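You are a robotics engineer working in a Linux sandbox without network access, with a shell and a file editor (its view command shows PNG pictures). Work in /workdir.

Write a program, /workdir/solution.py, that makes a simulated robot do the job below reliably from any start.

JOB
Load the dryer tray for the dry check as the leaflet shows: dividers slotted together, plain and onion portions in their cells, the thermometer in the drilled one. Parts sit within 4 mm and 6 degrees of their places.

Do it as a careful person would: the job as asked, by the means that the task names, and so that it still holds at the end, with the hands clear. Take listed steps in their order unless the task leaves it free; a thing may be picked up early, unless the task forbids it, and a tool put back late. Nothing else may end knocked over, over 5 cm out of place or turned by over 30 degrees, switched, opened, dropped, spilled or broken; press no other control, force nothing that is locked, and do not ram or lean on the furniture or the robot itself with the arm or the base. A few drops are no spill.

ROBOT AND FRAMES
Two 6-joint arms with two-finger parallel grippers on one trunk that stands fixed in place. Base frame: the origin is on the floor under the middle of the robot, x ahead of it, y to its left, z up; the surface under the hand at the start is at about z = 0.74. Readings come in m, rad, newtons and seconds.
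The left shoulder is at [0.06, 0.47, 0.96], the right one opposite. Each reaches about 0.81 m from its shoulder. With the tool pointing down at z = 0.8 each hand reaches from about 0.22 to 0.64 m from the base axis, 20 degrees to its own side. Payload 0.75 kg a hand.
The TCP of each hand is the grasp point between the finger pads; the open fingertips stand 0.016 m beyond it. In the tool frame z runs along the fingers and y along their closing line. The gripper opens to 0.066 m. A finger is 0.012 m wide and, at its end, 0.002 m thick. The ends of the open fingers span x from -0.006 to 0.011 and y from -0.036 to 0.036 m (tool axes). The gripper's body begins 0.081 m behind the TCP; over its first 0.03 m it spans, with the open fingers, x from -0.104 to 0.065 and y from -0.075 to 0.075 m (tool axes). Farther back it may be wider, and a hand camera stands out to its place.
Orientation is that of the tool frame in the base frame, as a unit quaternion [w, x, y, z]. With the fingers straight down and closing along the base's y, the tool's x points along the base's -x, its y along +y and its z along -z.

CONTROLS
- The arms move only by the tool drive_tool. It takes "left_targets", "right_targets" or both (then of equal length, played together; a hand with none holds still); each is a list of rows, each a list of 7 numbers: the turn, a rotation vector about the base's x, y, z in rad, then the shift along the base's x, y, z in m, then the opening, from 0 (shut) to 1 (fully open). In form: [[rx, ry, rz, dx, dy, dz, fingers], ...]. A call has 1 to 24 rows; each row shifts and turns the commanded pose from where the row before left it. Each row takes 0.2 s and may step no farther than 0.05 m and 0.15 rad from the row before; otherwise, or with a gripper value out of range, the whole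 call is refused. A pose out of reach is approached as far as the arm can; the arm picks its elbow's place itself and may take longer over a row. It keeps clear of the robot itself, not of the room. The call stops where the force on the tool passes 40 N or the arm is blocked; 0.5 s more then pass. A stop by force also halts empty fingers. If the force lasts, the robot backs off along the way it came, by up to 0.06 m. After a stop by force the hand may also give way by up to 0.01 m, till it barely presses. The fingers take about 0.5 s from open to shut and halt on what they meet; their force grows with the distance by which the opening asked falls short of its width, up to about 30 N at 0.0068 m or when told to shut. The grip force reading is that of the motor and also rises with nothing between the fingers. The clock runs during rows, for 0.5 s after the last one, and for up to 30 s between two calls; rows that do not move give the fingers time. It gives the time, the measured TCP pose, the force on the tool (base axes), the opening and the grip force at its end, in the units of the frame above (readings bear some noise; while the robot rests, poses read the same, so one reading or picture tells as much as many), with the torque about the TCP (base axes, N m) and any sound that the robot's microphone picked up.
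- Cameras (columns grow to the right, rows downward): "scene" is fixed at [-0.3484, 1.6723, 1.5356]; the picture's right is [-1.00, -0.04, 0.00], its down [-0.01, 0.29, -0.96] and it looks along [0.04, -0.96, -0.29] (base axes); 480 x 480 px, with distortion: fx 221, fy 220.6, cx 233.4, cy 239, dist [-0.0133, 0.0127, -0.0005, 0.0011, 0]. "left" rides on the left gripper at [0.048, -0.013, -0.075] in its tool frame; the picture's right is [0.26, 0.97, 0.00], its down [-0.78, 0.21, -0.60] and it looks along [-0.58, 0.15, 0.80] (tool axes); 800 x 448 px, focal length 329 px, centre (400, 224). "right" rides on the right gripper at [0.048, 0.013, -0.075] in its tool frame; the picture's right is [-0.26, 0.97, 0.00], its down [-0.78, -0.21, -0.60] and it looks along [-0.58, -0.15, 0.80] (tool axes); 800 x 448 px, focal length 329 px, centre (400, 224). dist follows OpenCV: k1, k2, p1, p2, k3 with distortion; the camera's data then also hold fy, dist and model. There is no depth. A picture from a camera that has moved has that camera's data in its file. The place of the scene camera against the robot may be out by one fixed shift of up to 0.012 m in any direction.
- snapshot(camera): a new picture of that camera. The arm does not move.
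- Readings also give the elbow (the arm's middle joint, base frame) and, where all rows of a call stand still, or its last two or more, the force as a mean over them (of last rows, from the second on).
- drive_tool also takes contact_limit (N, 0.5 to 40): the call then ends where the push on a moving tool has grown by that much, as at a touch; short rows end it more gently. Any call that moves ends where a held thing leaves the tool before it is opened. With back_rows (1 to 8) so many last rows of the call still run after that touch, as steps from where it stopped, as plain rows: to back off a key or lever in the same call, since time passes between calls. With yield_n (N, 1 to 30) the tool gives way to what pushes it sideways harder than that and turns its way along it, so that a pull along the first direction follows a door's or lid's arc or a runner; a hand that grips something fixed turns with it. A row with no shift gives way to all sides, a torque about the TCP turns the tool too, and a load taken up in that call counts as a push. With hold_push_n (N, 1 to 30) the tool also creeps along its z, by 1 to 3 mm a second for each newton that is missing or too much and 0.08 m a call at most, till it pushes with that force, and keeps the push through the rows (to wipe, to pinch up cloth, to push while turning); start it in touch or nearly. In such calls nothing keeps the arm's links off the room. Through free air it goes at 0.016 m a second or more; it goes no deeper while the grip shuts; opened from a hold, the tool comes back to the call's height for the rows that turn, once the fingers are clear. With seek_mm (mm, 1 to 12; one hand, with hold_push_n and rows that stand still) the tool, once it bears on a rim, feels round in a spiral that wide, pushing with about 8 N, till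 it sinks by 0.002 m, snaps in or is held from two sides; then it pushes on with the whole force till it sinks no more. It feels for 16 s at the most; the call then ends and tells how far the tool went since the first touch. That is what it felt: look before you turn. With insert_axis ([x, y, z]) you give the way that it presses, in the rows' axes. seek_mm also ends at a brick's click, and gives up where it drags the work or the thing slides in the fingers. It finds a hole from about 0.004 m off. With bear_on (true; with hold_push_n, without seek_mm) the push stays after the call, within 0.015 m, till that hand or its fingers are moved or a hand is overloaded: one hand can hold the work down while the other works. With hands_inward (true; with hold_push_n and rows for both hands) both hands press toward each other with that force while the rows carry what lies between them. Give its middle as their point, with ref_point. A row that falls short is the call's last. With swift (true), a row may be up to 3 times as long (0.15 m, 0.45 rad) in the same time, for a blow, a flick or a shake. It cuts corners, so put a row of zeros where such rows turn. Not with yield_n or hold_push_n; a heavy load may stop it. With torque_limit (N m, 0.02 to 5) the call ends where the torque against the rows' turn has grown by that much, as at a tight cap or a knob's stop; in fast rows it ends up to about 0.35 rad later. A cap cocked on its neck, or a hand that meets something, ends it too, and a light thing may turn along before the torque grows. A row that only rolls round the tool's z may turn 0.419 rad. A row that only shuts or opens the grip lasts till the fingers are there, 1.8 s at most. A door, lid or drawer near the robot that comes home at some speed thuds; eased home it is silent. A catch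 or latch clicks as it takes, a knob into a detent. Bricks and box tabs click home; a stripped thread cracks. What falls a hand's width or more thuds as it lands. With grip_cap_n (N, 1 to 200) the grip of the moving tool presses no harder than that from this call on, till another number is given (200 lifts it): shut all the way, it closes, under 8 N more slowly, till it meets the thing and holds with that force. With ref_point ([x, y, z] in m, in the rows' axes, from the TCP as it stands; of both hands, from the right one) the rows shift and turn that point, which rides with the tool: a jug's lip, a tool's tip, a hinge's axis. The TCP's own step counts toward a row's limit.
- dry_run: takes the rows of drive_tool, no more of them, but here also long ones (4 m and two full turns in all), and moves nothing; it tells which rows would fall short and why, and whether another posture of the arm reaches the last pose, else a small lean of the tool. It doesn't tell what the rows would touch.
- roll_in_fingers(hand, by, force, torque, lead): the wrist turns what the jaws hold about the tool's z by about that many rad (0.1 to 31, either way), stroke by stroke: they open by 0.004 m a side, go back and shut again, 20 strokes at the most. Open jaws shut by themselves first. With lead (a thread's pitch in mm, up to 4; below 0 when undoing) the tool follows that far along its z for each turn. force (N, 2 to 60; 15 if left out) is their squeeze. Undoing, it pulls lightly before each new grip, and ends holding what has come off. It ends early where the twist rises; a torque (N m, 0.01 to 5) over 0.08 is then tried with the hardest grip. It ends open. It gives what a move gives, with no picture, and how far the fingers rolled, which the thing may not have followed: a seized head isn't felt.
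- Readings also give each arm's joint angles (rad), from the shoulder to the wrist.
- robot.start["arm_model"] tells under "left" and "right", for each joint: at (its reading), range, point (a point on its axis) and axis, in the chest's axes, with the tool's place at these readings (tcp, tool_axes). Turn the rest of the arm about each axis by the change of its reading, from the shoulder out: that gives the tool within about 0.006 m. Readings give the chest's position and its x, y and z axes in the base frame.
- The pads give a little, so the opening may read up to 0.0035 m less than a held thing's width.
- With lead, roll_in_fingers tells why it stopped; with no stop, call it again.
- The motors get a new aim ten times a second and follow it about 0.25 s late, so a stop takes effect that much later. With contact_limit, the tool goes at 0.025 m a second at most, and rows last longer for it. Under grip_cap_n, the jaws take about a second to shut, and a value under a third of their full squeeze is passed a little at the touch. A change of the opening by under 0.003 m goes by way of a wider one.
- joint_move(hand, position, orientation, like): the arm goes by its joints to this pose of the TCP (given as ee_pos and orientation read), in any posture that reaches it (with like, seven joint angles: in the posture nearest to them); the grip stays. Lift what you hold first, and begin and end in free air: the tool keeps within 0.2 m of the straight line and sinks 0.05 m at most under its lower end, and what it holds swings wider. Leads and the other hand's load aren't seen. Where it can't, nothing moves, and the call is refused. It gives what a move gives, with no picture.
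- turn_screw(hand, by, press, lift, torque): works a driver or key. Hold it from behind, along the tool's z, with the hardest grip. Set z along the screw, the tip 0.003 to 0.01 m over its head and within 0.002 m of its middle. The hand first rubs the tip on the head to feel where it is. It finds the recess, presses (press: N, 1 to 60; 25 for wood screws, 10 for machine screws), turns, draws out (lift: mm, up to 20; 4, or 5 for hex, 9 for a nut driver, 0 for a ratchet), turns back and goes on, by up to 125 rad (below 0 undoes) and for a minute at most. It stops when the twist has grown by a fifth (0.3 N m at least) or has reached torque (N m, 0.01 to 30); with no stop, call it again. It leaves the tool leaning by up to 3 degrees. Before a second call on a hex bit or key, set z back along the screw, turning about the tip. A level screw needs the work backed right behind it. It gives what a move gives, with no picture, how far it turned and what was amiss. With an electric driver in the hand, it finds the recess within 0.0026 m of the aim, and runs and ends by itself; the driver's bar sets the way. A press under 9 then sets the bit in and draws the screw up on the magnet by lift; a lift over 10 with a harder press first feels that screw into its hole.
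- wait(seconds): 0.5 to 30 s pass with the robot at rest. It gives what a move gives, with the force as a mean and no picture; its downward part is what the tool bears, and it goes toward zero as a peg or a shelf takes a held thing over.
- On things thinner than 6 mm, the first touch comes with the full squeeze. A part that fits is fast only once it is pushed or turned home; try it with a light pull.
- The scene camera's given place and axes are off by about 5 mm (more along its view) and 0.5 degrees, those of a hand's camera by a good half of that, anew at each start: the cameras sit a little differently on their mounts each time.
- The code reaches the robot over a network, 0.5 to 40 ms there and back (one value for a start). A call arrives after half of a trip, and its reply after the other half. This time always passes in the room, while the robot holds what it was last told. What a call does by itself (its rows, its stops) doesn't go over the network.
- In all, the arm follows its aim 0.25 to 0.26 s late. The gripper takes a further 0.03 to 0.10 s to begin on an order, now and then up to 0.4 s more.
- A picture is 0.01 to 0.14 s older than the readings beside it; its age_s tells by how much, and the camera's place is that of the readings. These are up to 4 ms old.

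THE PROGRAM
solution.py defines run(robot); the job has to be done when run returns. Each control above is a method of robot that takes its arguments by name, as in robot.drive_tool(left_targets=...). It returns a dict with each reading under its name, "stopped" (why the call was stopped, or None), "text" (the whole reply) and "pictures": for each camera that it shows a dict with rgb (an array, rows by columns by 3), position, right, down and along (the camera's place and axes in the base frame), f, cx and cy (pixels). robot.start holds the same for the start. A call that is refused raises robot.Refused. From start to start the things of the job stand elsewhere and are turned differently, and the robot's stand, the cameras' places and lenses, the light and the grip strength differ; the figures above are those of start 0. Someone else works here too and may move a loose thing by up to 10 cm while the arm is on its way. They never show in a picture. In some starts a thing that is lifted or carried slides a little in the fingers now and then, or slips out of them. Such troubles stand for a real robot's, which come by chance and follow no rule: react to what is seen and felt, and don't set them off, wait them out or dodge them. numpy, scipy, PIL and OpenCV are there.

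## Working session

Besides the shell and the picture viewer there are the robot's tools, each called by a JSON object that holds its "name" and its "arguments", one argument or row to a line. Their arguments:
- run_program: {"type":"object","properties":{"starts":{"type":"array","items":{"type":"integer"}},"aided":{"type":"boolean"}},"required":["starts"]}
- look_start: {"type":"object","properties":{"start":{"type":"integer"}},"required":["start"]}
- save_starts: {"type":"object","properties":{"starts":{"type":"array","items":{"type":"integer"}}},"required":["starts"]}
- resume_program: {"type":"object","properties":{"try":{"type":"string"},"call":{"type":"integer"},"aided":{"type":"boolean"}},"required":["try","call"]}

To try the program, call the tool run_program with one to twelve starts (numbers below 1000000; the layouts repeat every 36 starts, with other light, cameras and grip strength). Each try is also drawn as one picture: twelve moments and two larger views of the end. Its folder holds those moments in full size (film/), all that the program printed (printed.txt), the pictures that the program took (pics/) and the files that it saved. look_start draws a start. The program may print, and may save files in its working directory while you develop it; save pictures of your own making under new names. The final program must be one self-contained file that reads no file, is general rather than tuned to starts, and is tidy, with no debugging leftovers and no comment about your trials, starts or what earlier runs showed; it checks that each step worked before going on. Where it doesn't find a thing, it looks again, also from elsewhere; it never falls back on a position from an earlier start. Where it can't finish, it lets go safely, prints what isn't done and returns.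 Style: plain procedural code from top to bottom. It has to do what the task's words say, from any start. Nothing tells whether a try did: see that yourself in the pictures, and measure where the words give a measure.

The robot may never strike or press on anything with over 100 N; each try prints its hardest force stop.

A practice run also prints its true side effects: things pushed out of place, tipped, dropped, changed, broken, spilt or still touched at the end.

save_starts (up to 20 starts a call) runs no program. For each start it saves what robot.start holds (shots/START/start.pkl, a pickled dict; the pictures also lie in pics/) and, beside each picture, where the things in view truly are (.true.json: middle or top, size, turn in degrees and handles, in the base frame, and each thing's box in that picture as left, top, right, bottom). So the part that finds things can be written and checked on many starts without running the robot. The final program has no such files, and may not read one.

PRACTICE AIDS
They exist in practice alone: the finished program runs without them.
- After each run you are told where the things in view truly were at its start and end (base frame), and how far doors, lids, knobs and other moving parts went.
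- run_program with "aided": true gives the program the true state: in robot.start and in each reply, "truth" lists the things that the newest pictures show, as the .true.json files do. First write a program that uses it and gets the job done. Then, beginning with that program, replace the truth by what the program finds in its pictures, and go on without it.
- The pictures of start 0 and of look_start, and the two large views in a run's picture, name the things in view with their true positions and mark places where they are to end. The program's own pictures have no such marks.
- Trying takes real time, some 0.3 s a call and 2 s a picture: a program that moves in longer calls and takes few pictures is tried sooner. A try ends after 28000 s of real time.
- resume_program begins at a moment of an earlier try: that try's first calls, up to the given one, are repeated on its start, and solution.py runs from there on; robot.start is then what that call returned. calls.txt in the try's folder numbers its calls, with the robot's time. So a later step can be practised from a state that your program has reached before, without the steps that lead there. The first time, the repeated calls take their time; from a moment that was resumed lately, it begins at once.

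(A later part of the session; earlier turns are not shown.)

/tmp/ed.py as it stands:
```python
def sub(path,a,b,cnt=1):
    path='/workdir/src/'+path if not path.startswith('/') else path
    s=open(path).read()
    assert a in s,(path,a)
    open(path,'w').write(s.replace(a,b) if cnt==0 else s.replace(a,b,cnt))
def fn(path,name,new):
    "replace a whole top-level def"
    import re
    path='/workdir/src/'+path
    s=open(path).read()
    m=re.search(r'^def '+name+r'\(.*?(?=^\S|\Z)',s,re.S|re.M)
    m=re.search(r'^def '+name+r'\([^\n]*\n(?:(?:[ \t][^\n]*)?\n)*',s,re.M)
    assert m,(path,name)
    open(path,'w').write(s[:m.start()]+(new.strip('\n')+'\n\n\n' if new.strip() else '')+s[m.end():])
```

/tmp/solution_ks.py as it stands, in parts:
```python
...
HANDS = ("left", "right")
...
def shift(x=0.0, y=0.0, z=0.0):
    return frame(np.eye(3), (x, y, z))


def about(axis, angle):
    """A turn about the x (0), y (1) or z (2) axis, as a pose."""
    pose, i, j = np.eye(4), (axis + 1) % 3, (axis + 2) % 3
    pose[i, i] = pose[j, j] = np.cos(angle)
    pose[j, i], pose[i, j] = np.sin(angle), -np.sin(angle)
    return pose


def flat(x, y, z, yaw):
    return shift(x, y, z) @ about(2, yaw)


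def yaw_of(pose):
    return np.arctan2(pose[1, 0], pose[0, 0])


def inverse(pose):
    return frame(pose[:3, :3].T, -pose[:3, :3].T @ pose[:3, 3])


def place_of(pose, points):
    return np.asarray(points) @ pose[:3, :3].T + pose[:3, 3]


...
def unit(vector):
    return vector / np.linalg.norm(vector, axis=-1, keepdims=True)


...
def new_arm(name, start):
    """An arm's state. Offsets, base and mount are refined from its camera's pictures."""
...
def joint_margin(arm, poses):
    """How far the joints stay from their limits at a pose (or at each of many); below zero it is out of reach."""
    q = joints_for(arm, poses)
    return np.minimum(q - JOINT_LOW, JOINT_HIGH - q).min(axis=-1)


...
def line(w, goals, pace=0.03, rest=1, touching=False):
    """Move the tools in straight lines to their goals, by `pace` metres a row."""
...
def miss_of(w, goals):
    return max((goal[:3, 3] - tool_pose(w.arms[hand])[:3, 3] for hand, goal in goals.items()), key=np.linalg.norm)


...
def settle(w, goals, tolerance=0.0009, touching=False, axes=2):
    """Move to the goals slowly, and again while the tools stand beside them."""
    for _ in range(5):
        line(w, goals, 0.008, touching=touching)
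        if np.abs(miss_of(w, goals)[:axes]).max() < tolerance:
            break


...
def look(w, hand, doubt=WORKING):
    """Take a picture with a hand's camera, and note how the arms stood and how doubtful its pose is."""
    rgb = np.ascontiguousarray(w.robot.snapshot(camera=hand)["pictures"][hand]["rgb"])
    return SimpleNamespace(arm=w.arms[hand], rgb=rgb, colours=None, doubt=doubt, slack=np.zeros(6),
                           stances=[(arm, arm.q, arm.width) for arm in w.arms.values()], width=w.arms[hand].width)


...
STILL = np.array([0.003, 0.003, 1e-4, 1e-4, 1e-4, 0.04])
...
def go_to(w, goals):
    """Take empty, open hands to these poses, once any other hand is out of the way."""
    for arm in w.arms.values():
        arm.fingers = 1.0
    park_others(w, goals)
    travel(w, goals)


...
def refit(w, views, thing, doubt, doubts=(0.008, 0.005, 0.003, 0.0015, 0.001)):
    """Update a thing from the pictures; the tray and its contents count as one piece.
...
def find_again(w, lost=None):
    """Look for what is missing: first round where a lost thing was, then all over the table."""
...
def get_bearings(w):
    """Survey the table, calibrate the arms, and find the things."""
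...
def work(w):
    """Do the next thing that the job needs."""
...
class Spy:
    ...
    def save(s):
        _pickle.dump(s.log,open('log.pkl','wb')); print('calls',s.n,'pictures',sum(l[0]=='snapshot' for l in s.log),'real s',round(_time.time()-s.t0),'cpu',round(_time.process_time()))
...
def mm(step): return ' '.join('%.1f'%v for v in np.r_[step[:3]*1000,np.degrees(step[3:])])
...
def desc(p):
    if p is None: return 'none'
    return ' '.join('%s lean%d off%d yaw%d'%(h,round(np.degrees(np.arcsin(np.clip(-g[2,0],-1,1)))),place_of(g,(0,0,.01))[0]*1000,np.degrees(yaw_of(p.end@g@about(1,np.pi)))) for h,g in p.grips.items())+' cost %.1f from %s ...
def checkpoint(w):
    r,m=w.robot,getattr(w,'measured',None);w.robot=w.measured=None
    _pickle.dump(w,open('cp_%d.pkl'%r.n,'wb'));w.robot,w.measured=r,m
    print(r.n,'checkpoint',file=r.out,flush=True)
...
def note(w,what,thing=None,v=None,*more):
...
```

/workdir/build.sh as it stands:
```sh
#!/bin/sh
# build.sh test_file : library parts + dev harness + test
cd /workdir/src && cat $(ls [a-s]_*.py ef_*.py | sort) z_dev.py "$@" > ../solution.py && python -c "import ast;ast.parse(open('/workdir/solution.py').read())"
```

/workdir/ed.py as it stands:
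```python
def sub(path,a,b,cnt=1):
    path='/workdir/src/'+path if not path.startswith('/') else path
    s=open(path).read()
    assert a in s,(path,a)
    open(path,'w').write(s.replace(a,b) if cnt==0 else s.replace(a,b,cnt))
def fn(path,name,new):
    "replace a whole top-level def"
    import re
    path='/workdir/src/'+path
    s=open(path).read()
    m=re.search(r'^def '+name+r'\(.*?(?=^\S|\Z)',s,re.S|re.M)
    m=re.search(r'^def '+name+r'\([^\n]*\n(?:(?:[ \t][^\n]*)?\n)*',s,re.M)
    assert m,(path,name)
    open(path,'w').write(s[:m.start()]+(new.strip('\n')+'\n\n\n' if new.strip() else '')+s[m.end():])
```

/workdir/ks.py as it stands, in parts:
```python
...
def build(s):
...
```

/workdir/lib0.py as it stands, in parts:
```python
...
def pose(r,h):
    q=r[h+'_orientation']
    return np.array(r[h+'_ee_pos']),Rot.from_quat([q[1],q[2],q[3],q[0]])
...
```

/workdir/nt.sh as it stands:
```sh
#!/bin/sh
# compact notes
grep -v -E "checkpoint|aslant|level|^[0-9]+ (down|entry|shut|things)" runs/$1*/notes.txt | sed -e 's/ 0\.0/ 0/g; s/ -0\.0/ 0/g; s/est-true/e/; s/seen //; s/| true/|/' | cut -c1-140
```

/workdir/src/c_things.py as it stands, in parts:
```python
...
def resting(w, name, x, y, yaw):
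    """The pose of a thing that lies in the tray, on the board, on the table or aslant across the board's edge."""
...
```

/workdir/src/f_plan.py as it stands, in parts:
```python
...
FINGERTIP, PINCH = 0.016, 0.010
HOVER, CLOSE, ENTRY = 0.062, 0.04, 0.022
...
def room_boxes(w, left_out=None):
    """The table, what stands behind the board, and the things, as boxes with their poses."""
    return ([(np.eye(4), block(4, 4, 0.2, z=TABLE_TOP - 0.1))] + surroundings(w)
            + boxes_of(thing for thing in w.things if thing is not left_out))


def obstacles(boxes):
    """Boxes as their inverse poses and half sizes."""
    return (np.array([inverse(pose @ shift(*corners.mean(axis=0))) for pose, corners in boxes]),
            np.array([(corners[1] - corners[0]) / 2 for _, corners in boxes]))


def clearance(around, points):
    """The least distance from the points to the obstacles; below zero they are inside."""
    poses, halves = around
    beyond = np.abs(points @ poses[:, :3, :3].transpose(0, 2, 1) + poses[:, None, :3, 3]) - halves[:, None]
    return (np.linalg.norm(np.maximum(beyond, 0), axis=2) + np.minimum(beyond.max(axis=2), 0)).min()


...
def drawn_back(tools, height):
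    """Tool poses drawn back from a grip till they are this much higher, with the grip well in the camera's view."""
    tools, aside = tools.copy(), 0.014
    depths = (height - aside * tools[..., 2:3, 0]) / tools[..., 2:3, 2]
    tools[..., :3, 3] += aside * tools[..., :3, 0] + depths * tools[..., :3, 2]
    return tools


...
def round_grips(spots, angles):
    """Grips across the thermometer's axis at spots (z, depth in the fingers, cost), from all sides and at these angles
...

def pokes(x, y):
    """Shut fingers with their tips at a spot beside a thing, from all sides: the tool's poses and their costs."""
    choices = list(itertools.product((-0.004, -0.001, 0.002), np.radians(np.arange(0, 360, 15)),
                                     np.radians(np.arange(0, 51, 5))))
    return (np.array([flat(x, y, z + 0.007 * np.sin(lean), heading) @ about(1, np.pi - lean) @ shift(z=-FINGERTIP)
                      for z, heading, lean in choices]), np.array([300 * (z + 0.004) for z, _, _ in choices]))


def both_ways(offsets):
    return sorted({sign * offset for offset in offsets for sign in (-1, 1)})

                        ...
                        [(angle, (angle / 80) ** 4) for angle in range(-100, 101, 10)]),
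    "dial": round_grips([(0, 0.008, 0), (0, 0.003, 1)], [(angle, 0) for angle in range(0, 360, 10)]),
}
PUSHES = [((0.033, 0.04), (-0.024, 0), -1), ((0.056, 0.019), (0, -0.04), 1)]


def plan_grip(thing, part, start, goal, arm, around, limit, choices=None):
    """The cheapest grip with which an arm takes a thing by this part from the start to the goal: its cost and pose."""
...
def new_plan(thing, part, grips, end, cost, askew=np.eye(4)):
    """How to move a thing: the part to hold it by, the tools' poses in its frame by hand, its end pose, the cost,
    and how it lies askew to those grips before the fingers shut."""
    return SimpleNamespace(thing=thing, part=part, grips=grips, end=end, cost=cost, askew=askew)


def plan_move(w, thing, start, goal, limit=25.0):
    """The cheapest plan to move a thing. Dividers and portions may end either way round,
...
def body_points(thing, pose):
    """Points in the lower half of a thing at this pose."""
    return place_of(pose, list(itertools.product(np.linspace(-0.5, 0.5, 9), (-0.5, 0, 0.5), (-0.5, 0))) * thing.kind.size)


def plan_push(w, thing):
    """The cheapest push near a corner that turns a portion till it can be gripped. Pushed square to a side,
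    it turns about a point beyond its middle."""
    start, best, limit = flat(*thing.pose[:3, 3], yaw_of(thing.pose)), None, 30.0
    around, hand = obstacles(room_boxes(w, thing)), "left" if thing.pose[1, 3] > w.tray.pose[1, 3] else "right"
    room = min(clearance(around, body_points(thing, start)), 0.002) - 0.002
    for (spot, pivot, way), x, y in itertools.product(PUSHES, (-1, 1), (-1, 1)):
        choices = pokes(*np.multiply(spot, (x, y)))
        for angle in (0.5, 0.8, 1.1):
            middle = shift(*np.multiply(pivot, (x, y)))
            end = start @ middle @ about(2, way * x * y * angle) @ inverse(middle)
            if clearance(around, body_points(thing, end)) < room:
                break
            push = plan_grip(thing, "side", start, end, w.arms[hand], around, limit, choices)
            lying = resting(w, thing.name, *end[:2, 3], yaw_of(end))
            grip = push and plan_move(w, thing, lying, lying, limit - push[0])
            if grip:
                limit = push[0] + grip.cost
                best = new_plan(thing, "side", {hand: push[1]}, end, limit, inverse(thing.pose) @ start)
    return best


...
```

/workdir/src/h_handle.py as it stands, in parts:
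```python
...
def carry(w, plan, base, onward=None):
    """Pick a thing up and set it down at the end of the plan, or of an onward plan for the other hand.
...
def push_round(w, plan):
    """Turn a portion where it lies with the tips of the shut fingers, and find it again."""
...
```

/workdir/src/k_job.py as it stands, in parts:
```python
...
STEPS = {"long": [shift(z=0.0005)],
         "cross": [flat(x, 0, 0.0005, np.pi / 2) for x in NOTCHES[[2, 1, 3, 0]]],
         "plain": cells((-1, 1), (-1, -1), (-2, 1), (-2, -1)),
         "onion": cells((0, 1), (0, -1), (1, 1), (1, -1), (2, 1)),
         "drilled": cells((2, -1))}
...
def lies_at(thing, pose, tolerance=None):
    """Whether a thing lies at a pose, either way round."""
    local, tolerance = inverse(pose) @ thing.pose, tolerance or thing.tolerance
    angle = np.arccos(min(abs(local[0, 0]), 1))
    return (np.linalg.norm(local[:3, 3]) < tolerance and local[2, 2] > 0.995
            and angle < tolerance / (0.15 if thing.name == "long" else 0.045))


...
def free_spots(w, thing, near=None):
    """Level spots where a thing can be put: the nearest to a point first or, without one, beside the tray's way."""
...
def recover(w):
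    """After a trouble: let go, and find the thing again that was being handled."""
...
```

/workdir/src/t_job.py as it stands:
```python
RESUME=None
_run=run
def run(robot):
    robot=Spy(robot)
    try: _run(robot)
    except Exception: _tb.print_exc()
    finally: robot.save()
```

```bash
cd /workdir && export OMP_NUM_THREADS=1 OPENBLAS_NUM_THREADS=1 && cat > ks4.py <<'E'
from ks import *
import itertools,ks
pp=S.plan_push
def plan_push(w,thing):
    start=S.flat(*thing.pose[:3,3],S.yaw_of(thing.pose));around=S.obstacles(S.room_boxes(w,thing));hand="left" if thing.pose[1,3]>w.tray.pose[1,3] else "right"
    room=min(S.clearance(around,S.body_points(thing,start)),0.002)-0.002
    print('thing',thing.pose[:3,3],round(np.degrees(S.yaw_of(start))),'room',round(room,4),'pickable',bool(S.plan_move(w,thing,thing.pose,thing.pose)))
    for (spot,pivot,way),x,y in itertools.product(S.PUSHES,(-1,1),(-1,1)):
        ch=S.pokes(*np.multiply(spot,(x,y)))
        for angle in (.5,.8,1.1):
            m=S.shift(*np.multiply(pivot,(x,y)));end=start@m@S.about(2,way*x*y*angle)@S.inverse(m)
            c=S.clearance(around,S.body_points(thing,end))
            p=S.plan_grip(thing,'side',start,end,w.arms[hand],around,60,ch);ly=S.resting(w,'portion',*end[:2,3],S.yaw_of(end));g=S.plan_move(w,thing,ly,ly,60)
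            if p: print('  ',np.multiply(spot,(x,y)),angle,'end',end[:2,3],round(np.degrees(S.yaw_of(end))),'clear %.3f'%c,'push %.1f lean %.0f'%(p[0],np.degrees(np.arccos(-p[1][2,2]))),'grip',g and S.desc(g)[:40])
    return pp(w,thing)
S.plan_push=plan_push;miss=S.missing
for s in map(int,sys.argv[1:]):
    S.missing=miss;w=build(s);S.missing=lambda w:{};print('layout',s)
    for _ in range(40):
        S.work(w)
        if w.finished: break
E
(python ks4.py 3 11 > v/a.txt 2>&1 & python ks4.py 15 > v/b.txt 2>&1; wait); cat v/a.txt v/b.txt
```

```text
layout 3
thing [0.716 0.417 0.756] 96 room -0.0055 pickable False
   [-0.033 -0.04 ] 0.5 end [0.704 0.419] 67 clear -0.003 push 25.1 lean 40 grip None
   [-0.033 -0.04 ] 0.8 end [0.698 0.422] 50 clear -0.003 push 25.1 lean 40 grip left lean50 off0 yaw43 cost 5.3 from 716
   [-0.033 -0.04 ] 1.1 end [0.693 0.428] 33 clear -0.006 push 26.3 lean 40 grip left lean35 off0 yaw30 cost 0.7 from 716
   [-0.033  0.04 ] 0.5 end [0.727 0.421] 125 clear -0.003 push 1.4 lean 25 grip None
   [-0.033  0.04 ] 0.8 end [0.732 0.426] 142 clear -0.003 push 1.6 lean 30 grip left lean45 off8 yaw-35 cost 2.4 from 71
   [-0.033  0.04 ] 1.1 end [0.736 0.432] 159 clear -0.003 push 4.0 lean 40 grip left lean40 off0 yaw-19 cost 1.1 from 71
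   [ 0.033 -0.04 ] 0.5 end [0.705 0.413] 125 clear -0.003 push 19.9 lean 35 grip left lean45 off8 yaw-50 cost 3.9 from 71
   [ 0.033 -0.04 ] 0.8 end [0.7   0.408] 142 clear -0.003 push 20.1 lean 35 grip left lean35 off0 yaw-35 cost 0.8 from 71
   [ 0.033 -0.04 ] 1.1 end [0.696 0.402] 159 clear -0.003 push 21.4 lean 30 grip left lean30 off0 yaw-19 cost 0.4 from 71
   [0.033 0.04 ] 0.5 end [0.728 0.415] 67 clear -0.003 push 1.1 lean 20 grip None
   [0.033 0.04 ] 0.8 end [0.734 0.412] 50 clear -0.003 push 1.4 lean 25 grip None
   [0.033 0.04 ] 1.1 end [0.739 0.406] 33 clear -0.003 push 2.7 lean 30 grip left lean50 off-35 yaw30 cost 23.4 from 
   [-0.056 -0.019] 0.5 end [0.709 0.436] 125 clear -0.003 push 27.3 lean 40 grip left lean45 off16 yaw-50 cost 5.2 from 7
   [-0.056 -0.019] 0.8 end [0.701 0.444] 142 clear -0.003 push 26.6 lean 40 grip left lean35 off0 yaw-35 cost 0.8 from 71
   [-0.056 -0.019] 1.1 end [0.691 0.45 ] 159 clear -0.003 push 30.5 lean 40 grip left lean25 off0 yaw-19 cost 0.2 from 71
   [-0.056  0.019] 0.5 end [0.719 0.437] 67 clear -0.003 push 1.6 lean 30 grip None
   [-0.056  0.019] 0.8 end [0.725 0.447] 50 clear -0.003 push 1.6 lean 30 grip left lean50 off-35 yaw45 cost 12.0 from 
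   [-0.056  0.019] 1.1 end [0.734 0.455] 33 clear -0.003 push 1.6 lean 30 grip left lean45 off-8 yaw30 cost 2.3 from 71
   [ 0.056 -0.019] 0.5 end [0.713 0.397] 67 clear -0.003 push 3.8 lean 40 grip None
   [ 0.056 -0.019] 0.8 end [0.707 0.387] 50 clear -0.003 push 11.4 lean 35 grip None
   [ 0.056 -0.019] 1.1 end [0.698 0.379] 33 clear -0.003 push 16.9 lean 40 grip left lean45 off-8 yaw29 cost 1.7 from 71
   [0.056 0.019] 0.5 end [0.723 0.398] 125 clear -0.003 push 1.0 lean 15 grip left lean50 off25 yaw-50 cost 7.7 from 7
   [0.056 0.019] 0.8 end [0.731 0.39 ] 142 clear -0.015 push 1.0 lean 15 grip left lean45 off8 yaw-35 cost 2.1 from 71
   [0.056 0.019] 1.1 end [0.741 0.384] 159 clear -0.019 push 1.1 lean 20 grip left lean35 off16 yaw-20 cost 2.1 from 7
layout 11
thing [0.725 0.317 0.755] -114 room -0.0055 pickable False
   [-0.033 -0.04 ] 0.5 end [0.734 0.31 ] -143 clear -0.004 push 1.0 lean 35 grip None
   [-0.033 -0.04 ] 0.8 end [0.738 0.303] -160 clear -0.004 push 2.3 lean 40 grip left lean45 off35 yaw18 cost 8.2 from 72
   [-0.033 -0.04 ] 1.1 end [0.739 0.296] -177 clear 0.003 push 7.7 lean 45 grip left lean35 off26 yaw3 cost 4.4 from 725
   [-0.033  0.04 ] 0.5 end [0.713 0.319] -85 clear -0.004 push 26.1 lean 45 grip None
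   [-0.033  0.04 ] 0.8 end [0.706 0.317] -68 clear -0.004 push 26.1 lean 45 grip None
   [-0.033  0.04 ] 1.1 end [0.7   0.314] -51 clear -0.004 push 24.2 lean 45 grip left lean45 off-8 yaw-45 cost 2.1 from 7
   [ 0.033 -0.04 ] 0.5 end [0.737 0.315] -85 clear 0.004 push 1.5 lean 25 grip None
   [ 0.033 -0.04 ] 0.8 end [0.744 0.317] -68 clear 0.004 push 1.9 lean 35 grip None
   [ 0.033 -0.04 ] 1.1 end [0.75 0.32] -51 clear 0.004 push 8.6 lean 40 grip left lean50 off-25 yaw-50 cost 8.1 from 
   [0.033 0.04 ] 0.5 end [0.716 0.324] -143 clear -0.004 push 25.9 lean 40 grip left lean45 off35 yaw34 cost 18.5 from 7
   [0.033 0.04 ] 0.8 end [0.712 0.331] -160 clear -0.004 push 33.4 lean 40 grip left lean40 off8 yaw18 cost 1.4 from 725
   [0.033 0.04 ] 1.1 end [0.711 0.338] -177 clear -0.004 push 33.4 lean 40 grip left lean35 off0 yaw2 cost 0.6 from 725.
   [-0.056 -0.019] 0.5 end [0.722 0.297] -85 clear -0.005 push 1.8 lean 30 grip None
   [-0.056 -0.019] 0.8 end [0.724 0.286] -68 clear -0.009 push 1.8 lean 30 grip None
   [-0.056 -0.019] 1.1 end [0.731 0.276] -51 clear -0.019 push 2.5 lean 35 grip left lean50 off-16 yaw-46 cost 5.4 from 
   [-0.056  0.019] 0.5 end [0.713 0.301] -143 clear -0.004 push 20.7 lean 45 grip None
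   [ 0.056 -0.019] 0.5 end [0.737 0.333] -143 clear -0.004 push 1.4 lean 25 grip None
   [ 0.056 -0.019] 0.8 end [0.748 0.338] -160 clear 0.004 push 1.4 lean 25 grip left lean40 off8 yaw20 cost 4.9 from 725
   [ 0.056 -0.019] 1.1 end [0.759 0.341] -177 clear 0.004 push 1.9 lean 30 grip left lean35 off16 yaw3 cost 3.8 from 725
   [0.056 0.019] 0.5 end [0.728 0.337] -85 clear 0.004 push 14.9 lean 40 grip None
   [0.056 0.019] 0.8 end [0.726 0.348] -68 clear -0.004 push 18.5 lean 40 grip None
layout 15
thing [0.775 0.469 0.756] -54 room -0.0053 pickable False
   [-0.033 -0.04 ] 0.5 end [0.786 0.473] -83 clear 0.005 push 1.9 lean 35 grip None
   [-0.033 -0.04 ] 0.8 end [0.793 0.473] -100 clear 0.005 push 2.6 lean 40 grip None
   [-0.033 -0.04 ] 1.1 end [0.8   0.471] -117 clear 0.005 push 4.8 lean 45 grip None
   [-0.033  0.04 ] 0.5 end [0.767 0.46 ] -25 clear -0.003 push 24.9 lean 45 grip left lean50 off-8 yaw-22 cost 3.8 from 7
   [-0.033  0.04 ] 0.8 end [0.765 0.453] -8 clear -0.003 push 24.9 lean 45 grip left lean45 off-8 yaw-7 cost 2.1 from 77
   [-0.056 -0.019] 0.5 end [0.79  0.456] -25 clear -0.002 push 1.6 lean 30 grip left lean50 off-25 yaw-23 cost 7.4 from 
   [-0.056 -0.019] 0.8 end [0.802 0.453] -8 clear 0.005 push 2.4 lean 35 grip left lean40 off-25 yaw-8 cost 7.1 from 7
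   [-0.056 -0.019] 1.1 end [0.814 0.453] 9 clear 0.005 push 4.3 lean 40 grip left lean45 off-35 yaw8 cost 32.7 from 7
thing [ 0.695 -0.337  0.759] -88 room -0.002 pickable False
   [-0.033 -0.04 ] 0.5 end [ 0.707 -0.34 ] -117 clear 0.000 push 0.2 lean 20 grip right lean40 off8 yaw63 cost 3.7 from 69
   [-0.033 -0.04 ] 0.8 end [ 0.712 -0.344] -134 clear -0.003 push 0.7 lean 30 grip right lean35 off0 yaw46 cost 1.3 from 69
   [-0.033 -0.04 ] 1.1 end [ 0.717 -0.349] -151 clear -0.007 push 1.0 lean 35 grip right lean30 off0 yaw28 cost 0.7 from 69
   [-0.033  0.04 ] 0.5 end [ 0.684 -0.34 ] -59 clear 0.000 push 20.1 lean 35 grip None
   [-0.033  0.04 ] 0.8 end [ 0.678 -0.345] -42 clear 0.000 push 20.1 lean 35 grip right lean30 off0 yaw-42 cost 1.0 from 6
   [-0.033  0.04 ] 1.1 end [ 0.674 -0.351] -25 clear 0.000 push 20.1 lean 35 grip right lean20 off0 yaw-24 cost 0.2 from 6
   [ 0.033 -0.04 ] 0.5 end [ 0.706 -0.334] -59 clear 0.000 push 0.2 lean 15 grip None
   [ 0.033 -0.04 ] 0.8 end [ 0.712 -0.329] -42 clear -0.003 push 0.5 lean 25 grip right lean45 off-25 yaw-42 cost 8.6 from
   [ 0.033 -0.04 ] 1.1 end [ 0.716 -0.323] -25 clear -0.006 push 0.7 lean 30 grip right lean40 off-8 yaw-24 cost 2.0 from 
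   [0.033 0.04 ] 0.5 end [ 0.683 -0.334] -117 clear 0.000 push 18.9 lean 30 grip right lean30 off8 yaw63 cost 1.3 from 69
   [0.033 0.04 ] 0.8 end [ 0.678 -0.33 ] -134 clear 0.000 push 18.9 lean 30 grip right lean20 off0 yaw46 cost 0.2 from 69
   [0.033 0.04 ] 1.1 end [ 0.673 -0.325] -151 clear 0.000 push 19.4 lean 25 grip right lean15 off0 yaw28 cost 0.1 from 69
   [-0.056 -0.019] 0.5 end [ 0.701 -0.356] -59 clear 0.000 push 0.5 lean 25 grip None
   [-0.056 -0.019] 0.8 end [ 0.708 -0.365] -42 clear 0.000 push 0.5 lean 25 grip right lean35 off-8 yaw-42 cost 3.2 from 
   [-0.056 -0.019] 1.1 end [ 0.718 -0.372] -25 clear -0.008 push 0.5 lean 25 grip right lean35 off0 yaw-24 cost 1.2 from 6
   [-0.056  0.019] 0.5 end [ 0.691 -0.356] -117 clear 0.000 push 7.4 lean 45 grip right lean35 off8 yaw63 cost 1.9 from 69
   [-0.056  0.019] 0.8 end [ 0.684 -0.366] -134 clear 0.000 push 16.2 lean 40 grip right lean20 off0 yaw46 cost 0.2 from 69
   [-0.056  0.019] 1.1 end [ 0.674 -0.373] -151 clear 0.000 push 17.8 lean 40 grip right lean15 off0 yaw28 cost 0.1 from 69
   [ 0.056 -0.019] 0.5 end [ 0.699 -0.318] -117 clear 0.000 push 0.1 lean 15 grip right lean35 off8 yaw63 cost 3.0 from 69
   [ 0.056 -0.019] 0.8 end [ 0.706 -0.308] -134 clear 0.000 push 0.1 lean 15 grip right lean35 off0 yaw46 cost 1.1 from 69
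   [ 0.056 -0.019] 1.1 end [ 0.716 -0.301] -151 clear -0.006 push 0.2 lean 20 grip right lean30 off8 yaw28 cost 1.0 from 69
   [0.056 0.019] 0.5 end [ 0.689 -0.318] -59 clear 0.000 push 3.2 lean 35 grip None
   [0.056 0.019] 0.8 end [ 0.682 -0.309] -42 clear 0.000 push 8.8 lean 30 grip right lean35 off-8 yaw-42 cost 2.8 from 
   [0.056 0.019] 1.1 end [ 0.672 -0.302] -25 clear 0.000 push 15.4 lean 40 grip right lean25 off0 yaw-24 cost 0.5 from 6
```

```bash
cd /workdir && export OMP_NUM_THREADS=1 OPENBLAS_NUM_THREADS=1 && python - <<'E'
from ed import *
f='f_plan.py'
fn(f,'pokes','''
def pokes(x, y):
    """Shut fingers with their tips beside a portion's long side, from all headings and at any lean:
    the tool's poses in its frame, and their costs."""
    choices = list(itertools.product((0.04, 0.047, 0.055), (-0.004, -0.001, 0.002), np.radians(np.arange(0, 360, 15)),
                                     np.radians(np.arange(0, 51, 5))))
    return (np.array([flat(0.03 * x, out * y, z + 0.007 * np.sin(lean), heading) @ about(1, np.pi - lean)
                      @ shift(z=-FINGERTIP) for out, z, heading, lean in choices]),
            np.array([80 * (out - 0.04) + 200 * (z + 0.004) for out, z, _, _ in choices]))
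''')
sub(f,'''PUSHES = [((0.033, 0.04), (-0.024, 0), -1), ((0.056, 0.019), (0, -0.04), 1)]
''','')
fn(f,'plan_push','''
def plan_push(w, thing):
    """The cheapest push near a corner that turns a portion till it can be gripped. Pushed square to a side,
    it turns about a point beyond its middle."""
    start, best, limit = flat(*thing.pose[:3, 3], yaw_of(thing.pose)), None, 40.0
    around, hand = obstacles(room_boxes(w, thing)), "left" if thing.pose[1, 3] > w.tray.pose[1, 3] else "right"
    room = min(clearance(around, body_points(thing, start)), 0.002) - 0.002
    for x, y in itertools.product((-1, 1), repeat=2):
        choices = pokes(x, y)
        for angle in (0.5, 0.8, 1.1):
            end = start @ shift(-0.026 * x) @ about(2, -x * y * angle) @ shift(0.026 * x)
            if clearance(around, body_points(thing, end)) < room:
                break
            push = plan_grip(thing, "side", start, end, w.arms[hand], around, limit, choices)
            lying = resting(w, thing.name, *end[:2, 3], yaw_of(end))
            grip = push and plan_move(w, thing, lying, lying, (limit - push[0]) / 3)
            if grip:
                limit = push[0] + 3 * grip.cost
                best = new_plan(thing, "side", {hand: push[1]}, end, limit, inverse(thing.pose) @ start)
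    return best
''')
s=open('ks4.py').read()
s=s.replace("for (spot,pivot,way),x,y in itertools.product(S.PUSHES,(-1,1),(-1,1)):","for x,y in itertools.product((-1,1),(-1,1)):").replace("S.pokes(*np.multiply(spot,(x,y)))","S.pokes(x,y)").replace("m=S.shift(*np.multiply(pivot,(x,y)));end=start@m@S.about(2,way*x*y*angle)","m=S.shift(-.026*x);end=start@m@S.about(2,-x*y*angle)").replace("S.plan_grip(thing","S.plan_grip(thing").replace("np.multiply(spot,(x,y))","p and S.place_of(p[1],(0,0,.016))")
open('ks4.py','w').write(s)
E
./build.sh t_job.py; (python ks4.py 3 11 > v/a.txt 2>&1 & python ks4.py 15 > v/b.txt 2>&1; wait); cat v/a.txt v/b.txt | cut -c1-130
```

```text
layout 3
thing [0.716 0.417 0.756] 96 room -0.0055 pickable False
   [-0.03  -0.055  0.006] 0.5 end [0.703 0.419] 67 clear -0.003 push 10.0 lean 40 grip None
   [-0.03  -0.055  0.006] 0.8 end [0.697 0.423] 50 clear -0.003 push 10.1 lean 40 grip left lean45 off0 yaw44 cost 5.0 from 716
   [-0.03  -0.055  0.007] 1.1 end [0.691 0.429] 33 clear -0.008 push 17.3 lean 45 grip left lean35 off0 yaw30 cost 0.7 from 716
   [-0.03   0.04   0.002] 0.5 end [0.728 0.421] 125 clear -0.003 push 1.1 lean 25 grip None
   [-0.03   0.04   0.002] 0.8 end [0.734 0.427] 142 clear -0.003 push 1.3 lean 30 grip left lean45 off8 yaw-35 cost 2.5 from 71
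   [-0.03   0.04   0.003] 1.1 end [0.738 0.434] 159 clear -0.003 push 3.7 lean 40 grip left lean40 off0 yaw-19 cost 1.1 from 71
   [ 0.03  -0.055  0.006] 0.5 end [0.704 0.413] 125 clear -0.003 push 4.4 lean 40 grip left lean45 off8 yaw-50 cost 3.9 from 71
   [ 0.03  -0.055  0.006] 0.8 end [0.698 0.407] 142 clear -0.003 push 4.4 lean 40 grip left lean35 off0 yaw-35 cost 0.8 from 71
   [ 0.03  -0.055  0.006] 1.1 end [0.694 0.4  ] 159 clear -0.003 push 4.4 lean 40 grip left lean30 off0 yaw-19 cost 0.4 from 71
   [0.03  0.04  0.001] 0.5 end [0.729 0.415] 67 clear -0.003 push 0.8 lean 20 grip None
   [0.03  0.04  0.002] 0.8 end [0.735 0.411] 50 clear -0.003 push 1.1 lean 25 grip None
   [0.03  0.04  0.002] 1.1 end [0.741 0.405] 33 clear -0.003 push 2.2 lean 30 grip left lean50 off-35 yaw30 cost 26.4 from 
layout 11
thing [0.725 0.317 0.755] -114 room -0.0055 pickable False
   [-0.03 -0.04  0.  ] 0.5 end [0.735 0.309] -143 clear -0.004 push 1.0 lean 35 grip None
   [-0.03 -0.04  0.  ] 0.8 end [0.739 0.302] -160 clear -0.003 push 2.2 lean 40 grip left lean45 off35 yaw18 cost 8.3 from 72
   [-0.03  -0.055  0.003] 1.1 end [0.74  0.295] -177 clear 0.004 push 4.8 lean 40 grip left lean35 off26 yaw3 cost 4.5 from 725
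   [-0.03   0.04   0.007] 0.5 end [0.712 0.319] -85 clear -0.004 push 25.2 lean 45 grip None
   [-0.03   0.04   0.007] 0.8 end [0.705 0.317] -68 clear -0.004 push 24.8 lean 45 grip None
   [-0.03   0.04   0.007] 1.1 end [0.698 0.313] -51 clear -0.004 push 23.8 lean 45 grip left lean45 off-8 yaw-45 cost 2.0 from 7
   [ 0.03  -0.04   0.002] 0.5 end [0.738 0.315] -85 clear 0.004 push 1.2 lean 25 grip None
   [ 0.03  -0.04   0.003] 0.8 end [0.745 0.317] -68 clear 0.004 push 1.6 lean 35 grip None
   [ 0.03  -0.047  0.006] 1.1 end [0.752 0.321] -51 clear 0.004 push 7.1 lean 40 grip left lean50 off-25 yaw-50 cost 9.1 from 
   [0.03  0.055 0.007] 0.5 end [0.715 0.325] -143 clear -0.004 push 17.3 lean 45 grip left lean50 off25 yaw33 cost 8.7 from 72
   [0.03  0.055 0.007] 0.8 end [0.711 0.332] -160 clear -0.004 push 22.6 lean 45 grip left lean40 off8 yaw18 cost 1.3 from 725
   [0.03  0.055 0.007] 1.1 end [0.71  0.339] -177 clear -0.004 push 22.6 lean 45 grip left lean35 off0 yaw2 cost 0.6 from 725.
layout 15
thing [0.775 0.469 0.756] -54 room -0.0053 pickable False
   [-0.03  -0.04   0.003] 0.5 end [0.787 0.474] -83 clear 0.005 push 1.6 lean 35 grip None
   [-0.03  -0.04   0.003] 0.8 end [0.795 0.474] -100 clear 0.005 push 2.4 lean 40 grip None
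   [-0.03  -0.047  0.003] 1.1 end [0.802 0.471] -117 clear 0.005 push 4.6 lean 40 grip None
   [ 0.03  -0.055  0.007] 0.5 end [0.783 0.479] -25 clear -0.003 push 6.3 lean 45 grip left lean50 off-25 yaw-23 cost 7.0 from 
thing [ 0.695 -0.337  0.759] -88 room -0.002 pickable False
   [-0.03  -0.04  -0.002] 0.5 end [ 0.708 -0.34 ] -117 clear 0.000 push 0.2 lean 20 grip right lean40 off8 yaw63 cost 3.9 from 69
   [-0.03  -0.04  -0.001] 0.8 end [ 0.714 -0.344] -134 clear -0.004 push 0.7 lean 30 grip right lean35 off8 yaw46 cost 1.4 from 69
   [-0.03 -0.04  0.  ] 1.1 end [ 0.719 -0.35 ] -151 clear -0.009 push 1.0 lean 35 grip right lean30 off0 yaw28 cost 0.7 from 69
   [-0.03   0.055  0.006] 0.5 end [ 0.683 -0.341] -59 clear 0.000 push 4.4 lean 40 grip None
   [-0.03   0.055  0.006] 0.8 end [ 0.677 -0.346] -42 clear 0.000 push 4.4 lean 40 grip right lean30 off0 yaw-42 cost 0.9 from 6
   [-0.03   0.055  0.006] 1.1 end [ 0.672 -0.352] -25 clear 0.000 push 4.5 lean 40 grip right lean20 off0 yaw-24 cost 0.2 from 6
   [ 0.03  -0.04  -0.002] 0.5 end [ 0.707 -0.333] -59 clear 0.000 push 0.1 lean 15 grip None
   [ 0.03  -0.04  -0.001] 0.8 end [ 0.713 -0.328] -42 clear -0.004 push 0.5 lean 25 grip right lean45 off-35 yaw-42 cost 10.4 fro
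   [ 0.03  -0.04  -0.001] 1.1 end [ 0.718 -0.322] -25 clear -0.008 push 0.7 lean 30 grip right lean40 off-8 yaw-24 cost 2.2 from 
   [0.03  0.055 0.003] 0.5 end [ 0.682 -0.334] -117 clear 0.000 push 3.5 lean 35 grip right lean30 off8 yaw63 cost 1.2 from 69
   [0.03  0.055 0.003] 0.8 end [ 0.676 -0.33 ] -134 clear 0.000 push 3.5 lean 35 grip right lean20 off0 yaw46 cost 0.2 from 69
   [0.03  0.055 0.003] 1.1 end [ 0.671 -0.324] -151 clear 0.000 push 3.5 lean 35 grip right lean15 off0 yaw28 cost 0.1 from 69
```

```bash
cd /workdir && cat > src/t_drag.py <<'E'
def run(robot):
    robot=Spy(robot)
    w = SimpleNamespace(robot=robot, arms={hand: new_arm(hand, robot.start) for hand in HANDS}, things=[], home=None,
                        subject=None, surveys=0, returns=0, troubled=False, finished=False)
    try:
        get_bearings(w);checkpoint(w)
        arm=w.arms['left']
        thing=max((t for t in w.things if t.name=='portion' and t.pose[1,3]>0),key=lambda t:t.pose[0,3])
        out=unit(np.r_[(thing.pose-arm.base)[:2,3],0]);h=np.arctan2(out[1],out[0])
        for lean in np.radians(np.arange(15,51,5)):
            tool=flat(*place_of(thing.pose,(0,0,0.011))+(0,0,0.007*np.sin(lean)),h)@about(1,np.pi-lean)@shift(z=-FINGERTIP)
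            if joint_margin(arm,tool)>0.1: break
        print('lean',np.degrees(lean),thing.pose[:3,3])
        go_to(w,{'left':drawn_back(tool,HOVER)})
        v=[look(w,'left')];refit(w,v,thing,STILL);note(w,'before',thing)
        arm.fingers=0
        settle(w,{'left':shift(z=0.015)@tool},0.002)
        print('force',arm.force)
        line(w,{'left':shift(z=-0.012)@tool},0.006,touching=True)
        print('down',mm(miss_of(w,{'left':tool})),'force',arm.force);look(w,'left')
        for d in (0.035,0.07):
            goal=shift(*-d*out)@tool
            line(w,{'left':shift(z=-0.012)@goal},0.006,touching=True)
            print('drag',mm(miss_of(w,{'left':goal})),'force',arm.force);look(w,'left')
        line(w,{'left':shift(z=0.05)@goal},0.015)
        thing.pose=resting(w,'portion',*(thing.pose[:2,3]-0.07*out[:2]),yaw_of(thing.pose))
        find_again(w,thing)
        print([(t.sort,mm(t.pose[:3,3])) for t in w.things if t.name=='portion' and t.pose[1,3]>0])
    except Exception: _tb.print_exc()
    finally: robot.save()
E
./build.sh t_drag.py
```

```text
(no output)
```

{"name": "run_program", "arguments": {
  "starts": [15,11],
  "aided": true
}}

```text
start 15: the program ran to its end; ended at 115 s after 55 calls; force stops 0; side effects: none; picture: runs/026_start15/film.png
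truly, at the start (base frame, m): dryer tray middle [0.628, 0.07, 0.758], turned -90.0 degrees; long divider middle [0.48, 0.07, 0.756], turned -90.0 degrees; cross divider middle [0.397, 0.185, 0.756], turned -90.0 degrees; cross divider middle [0.398, -0.045, 0.756], turned -90.0 degrees; cross divider middle [0.437, 0.185, 0.756], turned -90.0 degrees; cross divider middle [0.438, -0.045, 0.756], turned -90.0 degrees; plain beef portion middle [0.5, 0.432, 0.759], turned 97.0 degrees; plain beef portion middle [0.505, 0.593, 0.751], turned 135.0 degrees; plain beef portion middle [0.594, 0.401, 0.759], turned 177.0 degrees; plain beef portion middle [0.775, 0.469, 0.755], turned -54.0 degrees; onion beef portion middle [0.436, -0.245, 0.759], turned 3.0 degrees; onion beef portion middle [0.485, -0.445, 0.751], turned 30.0 degrees; onion beef portion middle [0.556, -0.245, 0.759], turned -5.0 degrees; onion beef portion middle [0.556, -0.335, 0.759], turned 2.0 degrees; onion beef portion middle [0.695, -0.337, 0.759], turned -88.0 degrees; drilled onion portion middle [0.618, -0.448, 0.751], turned -24.0 degrees
truly, at the end (base frame, m): dryer tray middle [0.628, 0.07, 0.758], turned -90.0 degrees; long divider middle [0.48, 0.07, 0.756], turned -90.0 degrees; cross divider middle [0.397, 0.185, 0.756], turned -90.0 degrees; cross divider middle [0.398, -0.045, 0.756], turned -90.0 degrees; cross divider middle [0.438, -0.045, 0.756], turned -90.0 degrees; plain beef portion middle [0.5, 0.432, 0.759], turned 97.0 degrees; plain beef portion middle [0.505, 0.593, 0.751], turned 135.0 degrees; plain beef portion middle [0.594, 0.401, 0.759], turned 177.0 degrees; plain beef portion middle [0.791, 0.47, 0.751], turned -68.0 degrees; onion beef portion middle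 [0.436, -0.245, 0.759], turned 3.0 degrees; onion beef portion middle [0.485, -0.445, 0.751], turned 30.0 degrees; onion beef portion middle [0.556, -0.245, 0.759], turned -5.0 degrees; onion beef portion middle [0.556, -0.335, 0.759], turned 2.0 degrees; onion beef portion middle [0.695, -0.337, 0.759], turned -88.0 degrees; drilled onion portion middle [0.618, -0.448, 0.751], turned -24.0 degrees; button thermometer middle [0.651, 0.608, 0.76], turned -24.0 degrees
lean 50.0 [0.8 0.5 0.8]
force [-0.1  1.1  4.7]
down -6.2 1.2 -3.3 force [-17.8   1.2  11. ]
drag -3.0 -0.5 -6.7 force [18.2 -2.1  1.5]
drag -1.1 17.8 8.9 force [ 12.7  -1.  -14.4]
[('plain', '601.6 396.2 759.0'), ('plain', '507.3 427.5 759.0'), ('plain', '514.1 589.3 751.0'), ('plain', '797.0 462.8 755.1')]
calls 55 pictures 30 real s 138 cpu 65

start 11: the program ran to its end; ended at 109 s after 54 calls; force stops 0; side effects: none; picture: runs/026_start11/film.png
truly, at the start (base frame, m): dryer tray middle [0.578, -0.03, 0.758], turned -90.0 degrees; long divider middle [0.43, -0.03, 0.756], turned -90.0 degrees; cross divider middle [0.329, 0.051, 0.756], turned 97.0 degrees; cross divider middle [0.347, -0.145, 0.756], turned -90.0 degrees; cross divider middle [0.387, 0.085, 0.756], turned -90.0 degrees; cross divider middle [0.387, -0.145, 0.756], turned -90.0 degrees; plain beef portion middle [0.395, 0.294, 0.759], turned -163.0 degrees; plain beef portion middle [0.478, 0.507, 0.751], turned 179.0 degrees; plain beef portion middle [0.725, 0.317, 0.755], turned -114.0 degrees; plain beef portion middle [0.465, 0.383, 0.759], turned 177.0 degrees; onion beef portion middle [0.453, -0.434, 0.759], turned 17.0 degrees; onion beef portion middle [0.433, -0.545, 0.751], turned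 4.0 degrees; onion beef portion middle [0.506, -0.345, 0.759], turned -5.0 degrees; onion beef portion middle [0.557, -0.55, 0.751], turned 40.0 degrees; onion beef portion middle [0.608, -0.386, 0.759], turned -93.0 degrees; drilled onion portion middle [0.339, -0.363, 0.759], turned -105.0 degrees
truly, at the end (base frame, m): dryer tray middle [0.578, -0.03, 0.758], turned -90.0 degrees; long divider middle [0.43, -0.03, 0.756], turned -90.0 degrees; cross divider middle [0.387, -0.145, 0.756], turned -90.0 degrees; plain beef portion middle [0.395, 0.294, 0.759], turned -163.0 degrees; plain beef portion middle [0.478, 0.507, 0.751], turned 179.0 degrees; plain beef portion middle [0.722, 0.332, 0.751], turned -88.0 degrees; plain beef portion middle [0.465, 0.383, 0.759], turned 177.0 degrees; onion beef portion middle [0.453, -0.434, 0.759], turned 17.0 degrees; onion beef portion middle [0.433, -0.545, 0.751], turned 4.0 degrees; onion beef portion middle [0.506, -0.345, 0.759], turned -5.0 degrees; onion beef portion middle [0.557, -0.55, 0.751], turned 40.0 degrees; onion beef portion middle [0.608, -0.386, 0.759], turned -93.0 degrees; drilled onion portion middle [0.339, -0.363, 0.759], turned -105.0 degrees; button thermometer middle [0.533, 0.387, 0.768], turned -12.0 degrees; thermometer stand middle [0.628, 0.332, 0.758], turned -89.0 degrees; blue t-shirt middle [0.853, 0.143, 0.778]
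lean 35.0 [0.7 0.3 0.8]
force [-29.7   7.6   3.4]
down -4.8 2.4 -2.1 force [-22.1   5.5  10.7]
drag -1.9 2.0 4.3 force [18.9 -3.7 -4.5]
drag -0.4 2.6 8.0 force [22.4 -4.4 -7.5]
[('plain', '471.4 380.8 759.0'), ('plain', '401.1 292.1 759.0'), ('plain', '485.3 505.3 751.0'), ('plain', '726.7 328.1 755.3')]
calls 54 pictures 30 real s 134 cpu 64
```

```bash
cd /workdir && python - <<'E'
import cv2,numpy as np,glob
ims=[]
for r in('026_start15','026_start11'):
    fs=sorted(glob.glob(f'runs/{r}/pics/*_left.png'))[-7:-3]
    ims.append(np.vstack([cv2.resize(cv2.imread(f)[::-1,::-1],None,fx=.7,fy=.7,interpolation=cv2.INTER_AREA) for f in fs]))
cv2.imwrite('v/m.png',np.hstack(ims))
E
./nt.sh 026_start15 | tail -4; ./nt.sh 026_start11 | tail -4
```

```text
38 spot 662.0 604.0 756.0 -> 659.8 602.5 745.5 tilt 180 0.29/0.29 0.12/0.18 0.24/0.30 ([0.651, 0.608, 0.76], 180)
40 before portion  0.93/0.97 n86 plain 00 0.93 q4 | -399 147 -3 y36 t6 e 0.3 0.9 0 y-0.5
55 found portion  00/0.02 n232 plain 00 0.93 q4 | -400 163 -7 y22 t0 e 1.1 -85.1 7.3 y13.5
55 found portion  0.93/0.99 n206 portion 00 00 q0 | -400 163 -7 y22 t0 e 0.1 -1.3 3.4 y0.4
38 spot 546.0 388.0 756.0 -> 540.0 384.7 752.7 tilt 180 0.41/0.45 0.15/0.24 0.33/0.45 ([0.533, 0.387, 0.768], 180)
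40 before portion  0.95/0.98 n91 plain 01 0.94 q6 | -347 147 -3 y-24 t6 e 0.2 -0.6 -0.3 y-0.8
54 found portion  02/0.06 n213 plain 01 0.94 q6 | -362 144 -7 y2 t0 e -3.1 -64.6 7.1 y-25.8
54 found portion  0.86/0.94 n220 portion 00 00 q0 | -362 144 -7 y2 t0 e 0.2 0.1 3.4 y-1.1
```

View /workdir/v/m.png

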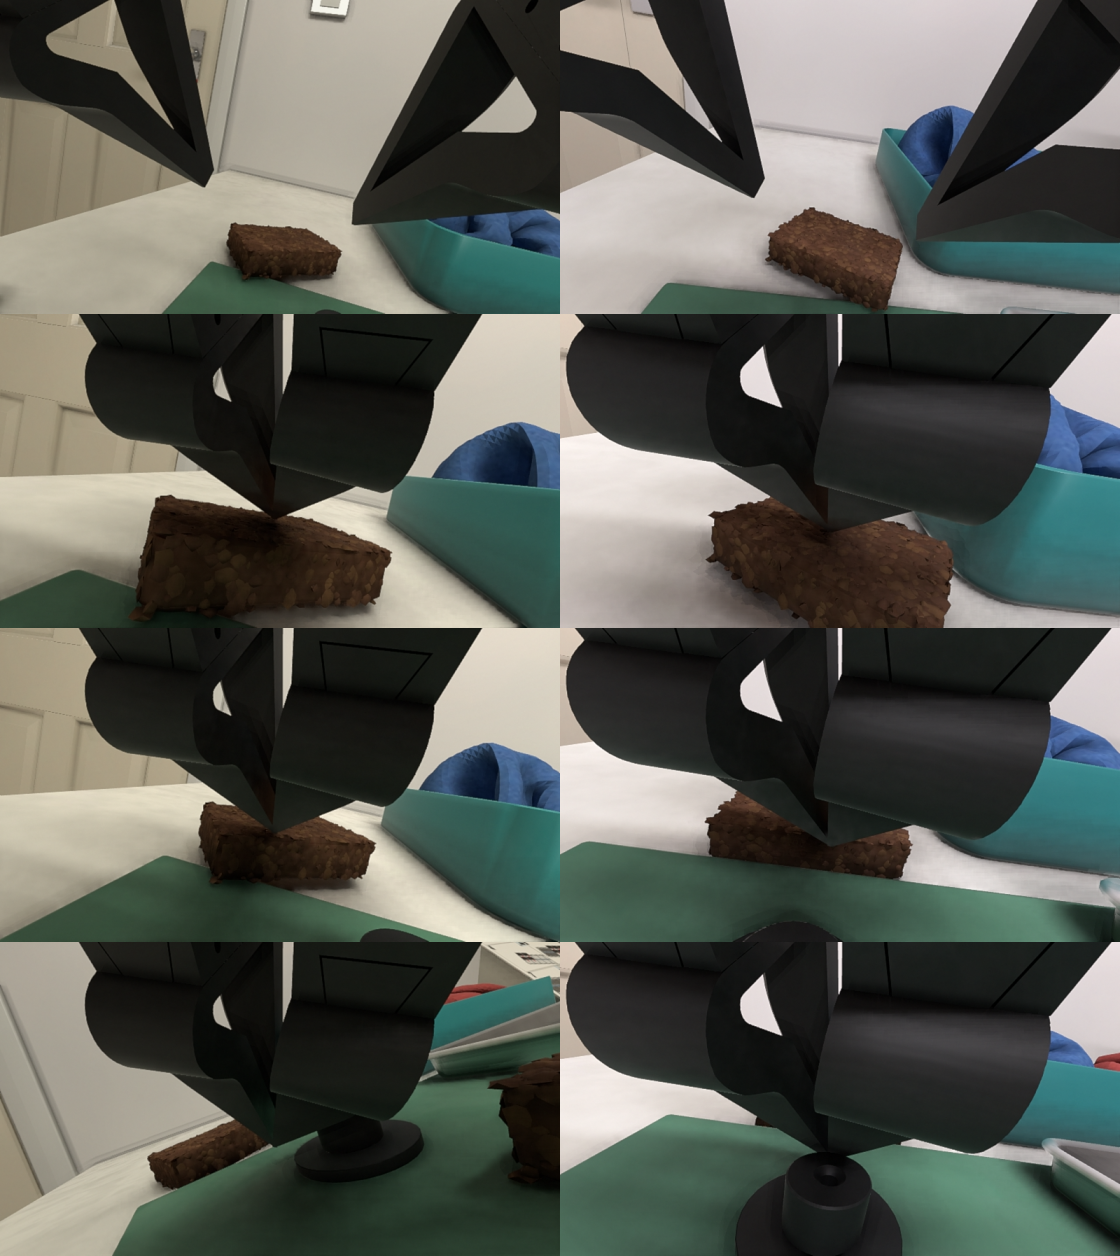

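```bash
cd /workdir && export OMP_NUM_THREADS=1 OPENBLAS_NUM_THREADS=1 && python - <<'E'
from ed import *
f='f_plan.py'
fn(f,'pokes','''
def pokes(x, y):
    """Shut fingers with their tips at a spot beside a thing, from all sides and at any lean:
    the tool's poses in its frame, and their costs."""
    choices = list(itertools.product((-0.004, -0.001, 0.002), np.radians(np.arange(0, 360, 15)),
                                     np.radians(np.arange(0, 51, 5))))
    return (np.array([flat(x, y, z + 0.007 * np.sin(lean), heading) @ about(1, np.pi - lean) @ shift(z=-FINGERTIP)
                      for z, heading, lean in choices]), np.array([300 * (z + 0.004) for z, _, _ in choices]))
''')
fn(f,'plan_push','''
def plan_push(w, thing):
    """The cheapest push near a corner that turns a portion till it can be gripped. Pushed square to a side
    or an end, it turns about a point beyond its middle."""
    start, best, limit = flat(*thing.pose[:3, 3], yaw_of(thing.pose)), None, 60.0
    around, hand = obstacles(room_boxes(w, thing)), "left" if thing.pose[1, 3] > w.tray.pose[1, 3] else "right"
    room = min(clearance(around, body_points(thing, start)), 0.002) - 0.002
    for (spot, pivot, way), x, y in itertools.product(PUSHES, (-1, 1), (-1, 1)):
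        choices, middle = pokes(*np.multiply(spot, (x, y))), shift(*np.multiply(pivot, (x, y)))
        for angle in (0.5, 0.8, 1.1):
            end = start @ middle @ about(2, way * x * y * angle) @ inverse(middle)
            if clearance(around, body_points(thing, end)) < room:
                break
            push = plan_grip(thing, "side", start, end, w.arms[hand], around, min(limit, 8), choices)
            lying = resting(w, thing.name, *end[:2, 3], yaw_of(end))
            grip = push and plan_move(w, thing, lying, lying, (limit - push[0]) / 3)
            if grip:
                limit = push[0] + 3 * grip.cost
                best = new_plan(thing, "side", {hand: push[1]}, end, limit, inverse(thing.pose) @ start)
    return best
''')
sub(f,'''    "dial": round_grips([(0, 0.008, 0), (0, 0.003, 1)], [(angle, 0) for angle in range(0, 360, 10)]),
}
''','''    "dial": round_grips([(0, 0.008, 0), (0, 0.003, 1)], [(angle, 0) for angle in range(0, 360, 10)]),
}
PUSHES = [((0.033, 0.04), (-0.024, 0), -1), ((0.056, 0.019), (0, -0.04), 1)]
''')
E
cat > src/t_push.py <<'E'
def run(robot):
    robot=Spy(robot)
    w = SimpleNamespace(robot=robot, arms={hand: new_arm(hand, robot.start) for hand in HANDS}, things=[], home=None,
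                        subject=None, surveys=0, returns=0, troubled=False, finished=False)
    try:
        get_bearings(w)
        for _ in range(7):
            checkpoint(w)
            try:
                if w.troubled: recover(w);continue
                far=[t for t in w.things if t.name=='portion' and not t.in_tray and np.hypot(t.pose[0,3]-.06,abs(t.pose[1,3])-.47)>.605 and t.pose[0,3]>.66]
                if not far: break
                thing=w.subject=far[0]
                if plan_move(w,thing,thing.pose,thing.pose):
                    spots=[w.tray.pose@p for p in STEPS[thing.sort] if not any(lies_at(t,w.tray.pose@p,.03) for t in w.things)][::-1]+free_spots(w,thing,(0.45,thing.pose[1,3]))
                    plan=next(filter(None,(plan_move(w,thing,thing.pose,s) for s in spots)))
                    note(w,'plan',thing.sort,plan,0,0);carry(w,plan,w.board)
                else:
                    plan=plan_push(w,thing);note(w,'plan','push',plan,0,0);note(w,'expect',mm(plan.end[:3,3]),np.degrees(yaw_of(plan.end)));push_round(w,plan)
            except Trouble as e: note(w,'TROUBLE',str(e));w.troubled=True
    except Exception: _tb.print_exc()
    finally: robot.save()
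E
./build.sh t_push.py
```

```text
(no output)
```

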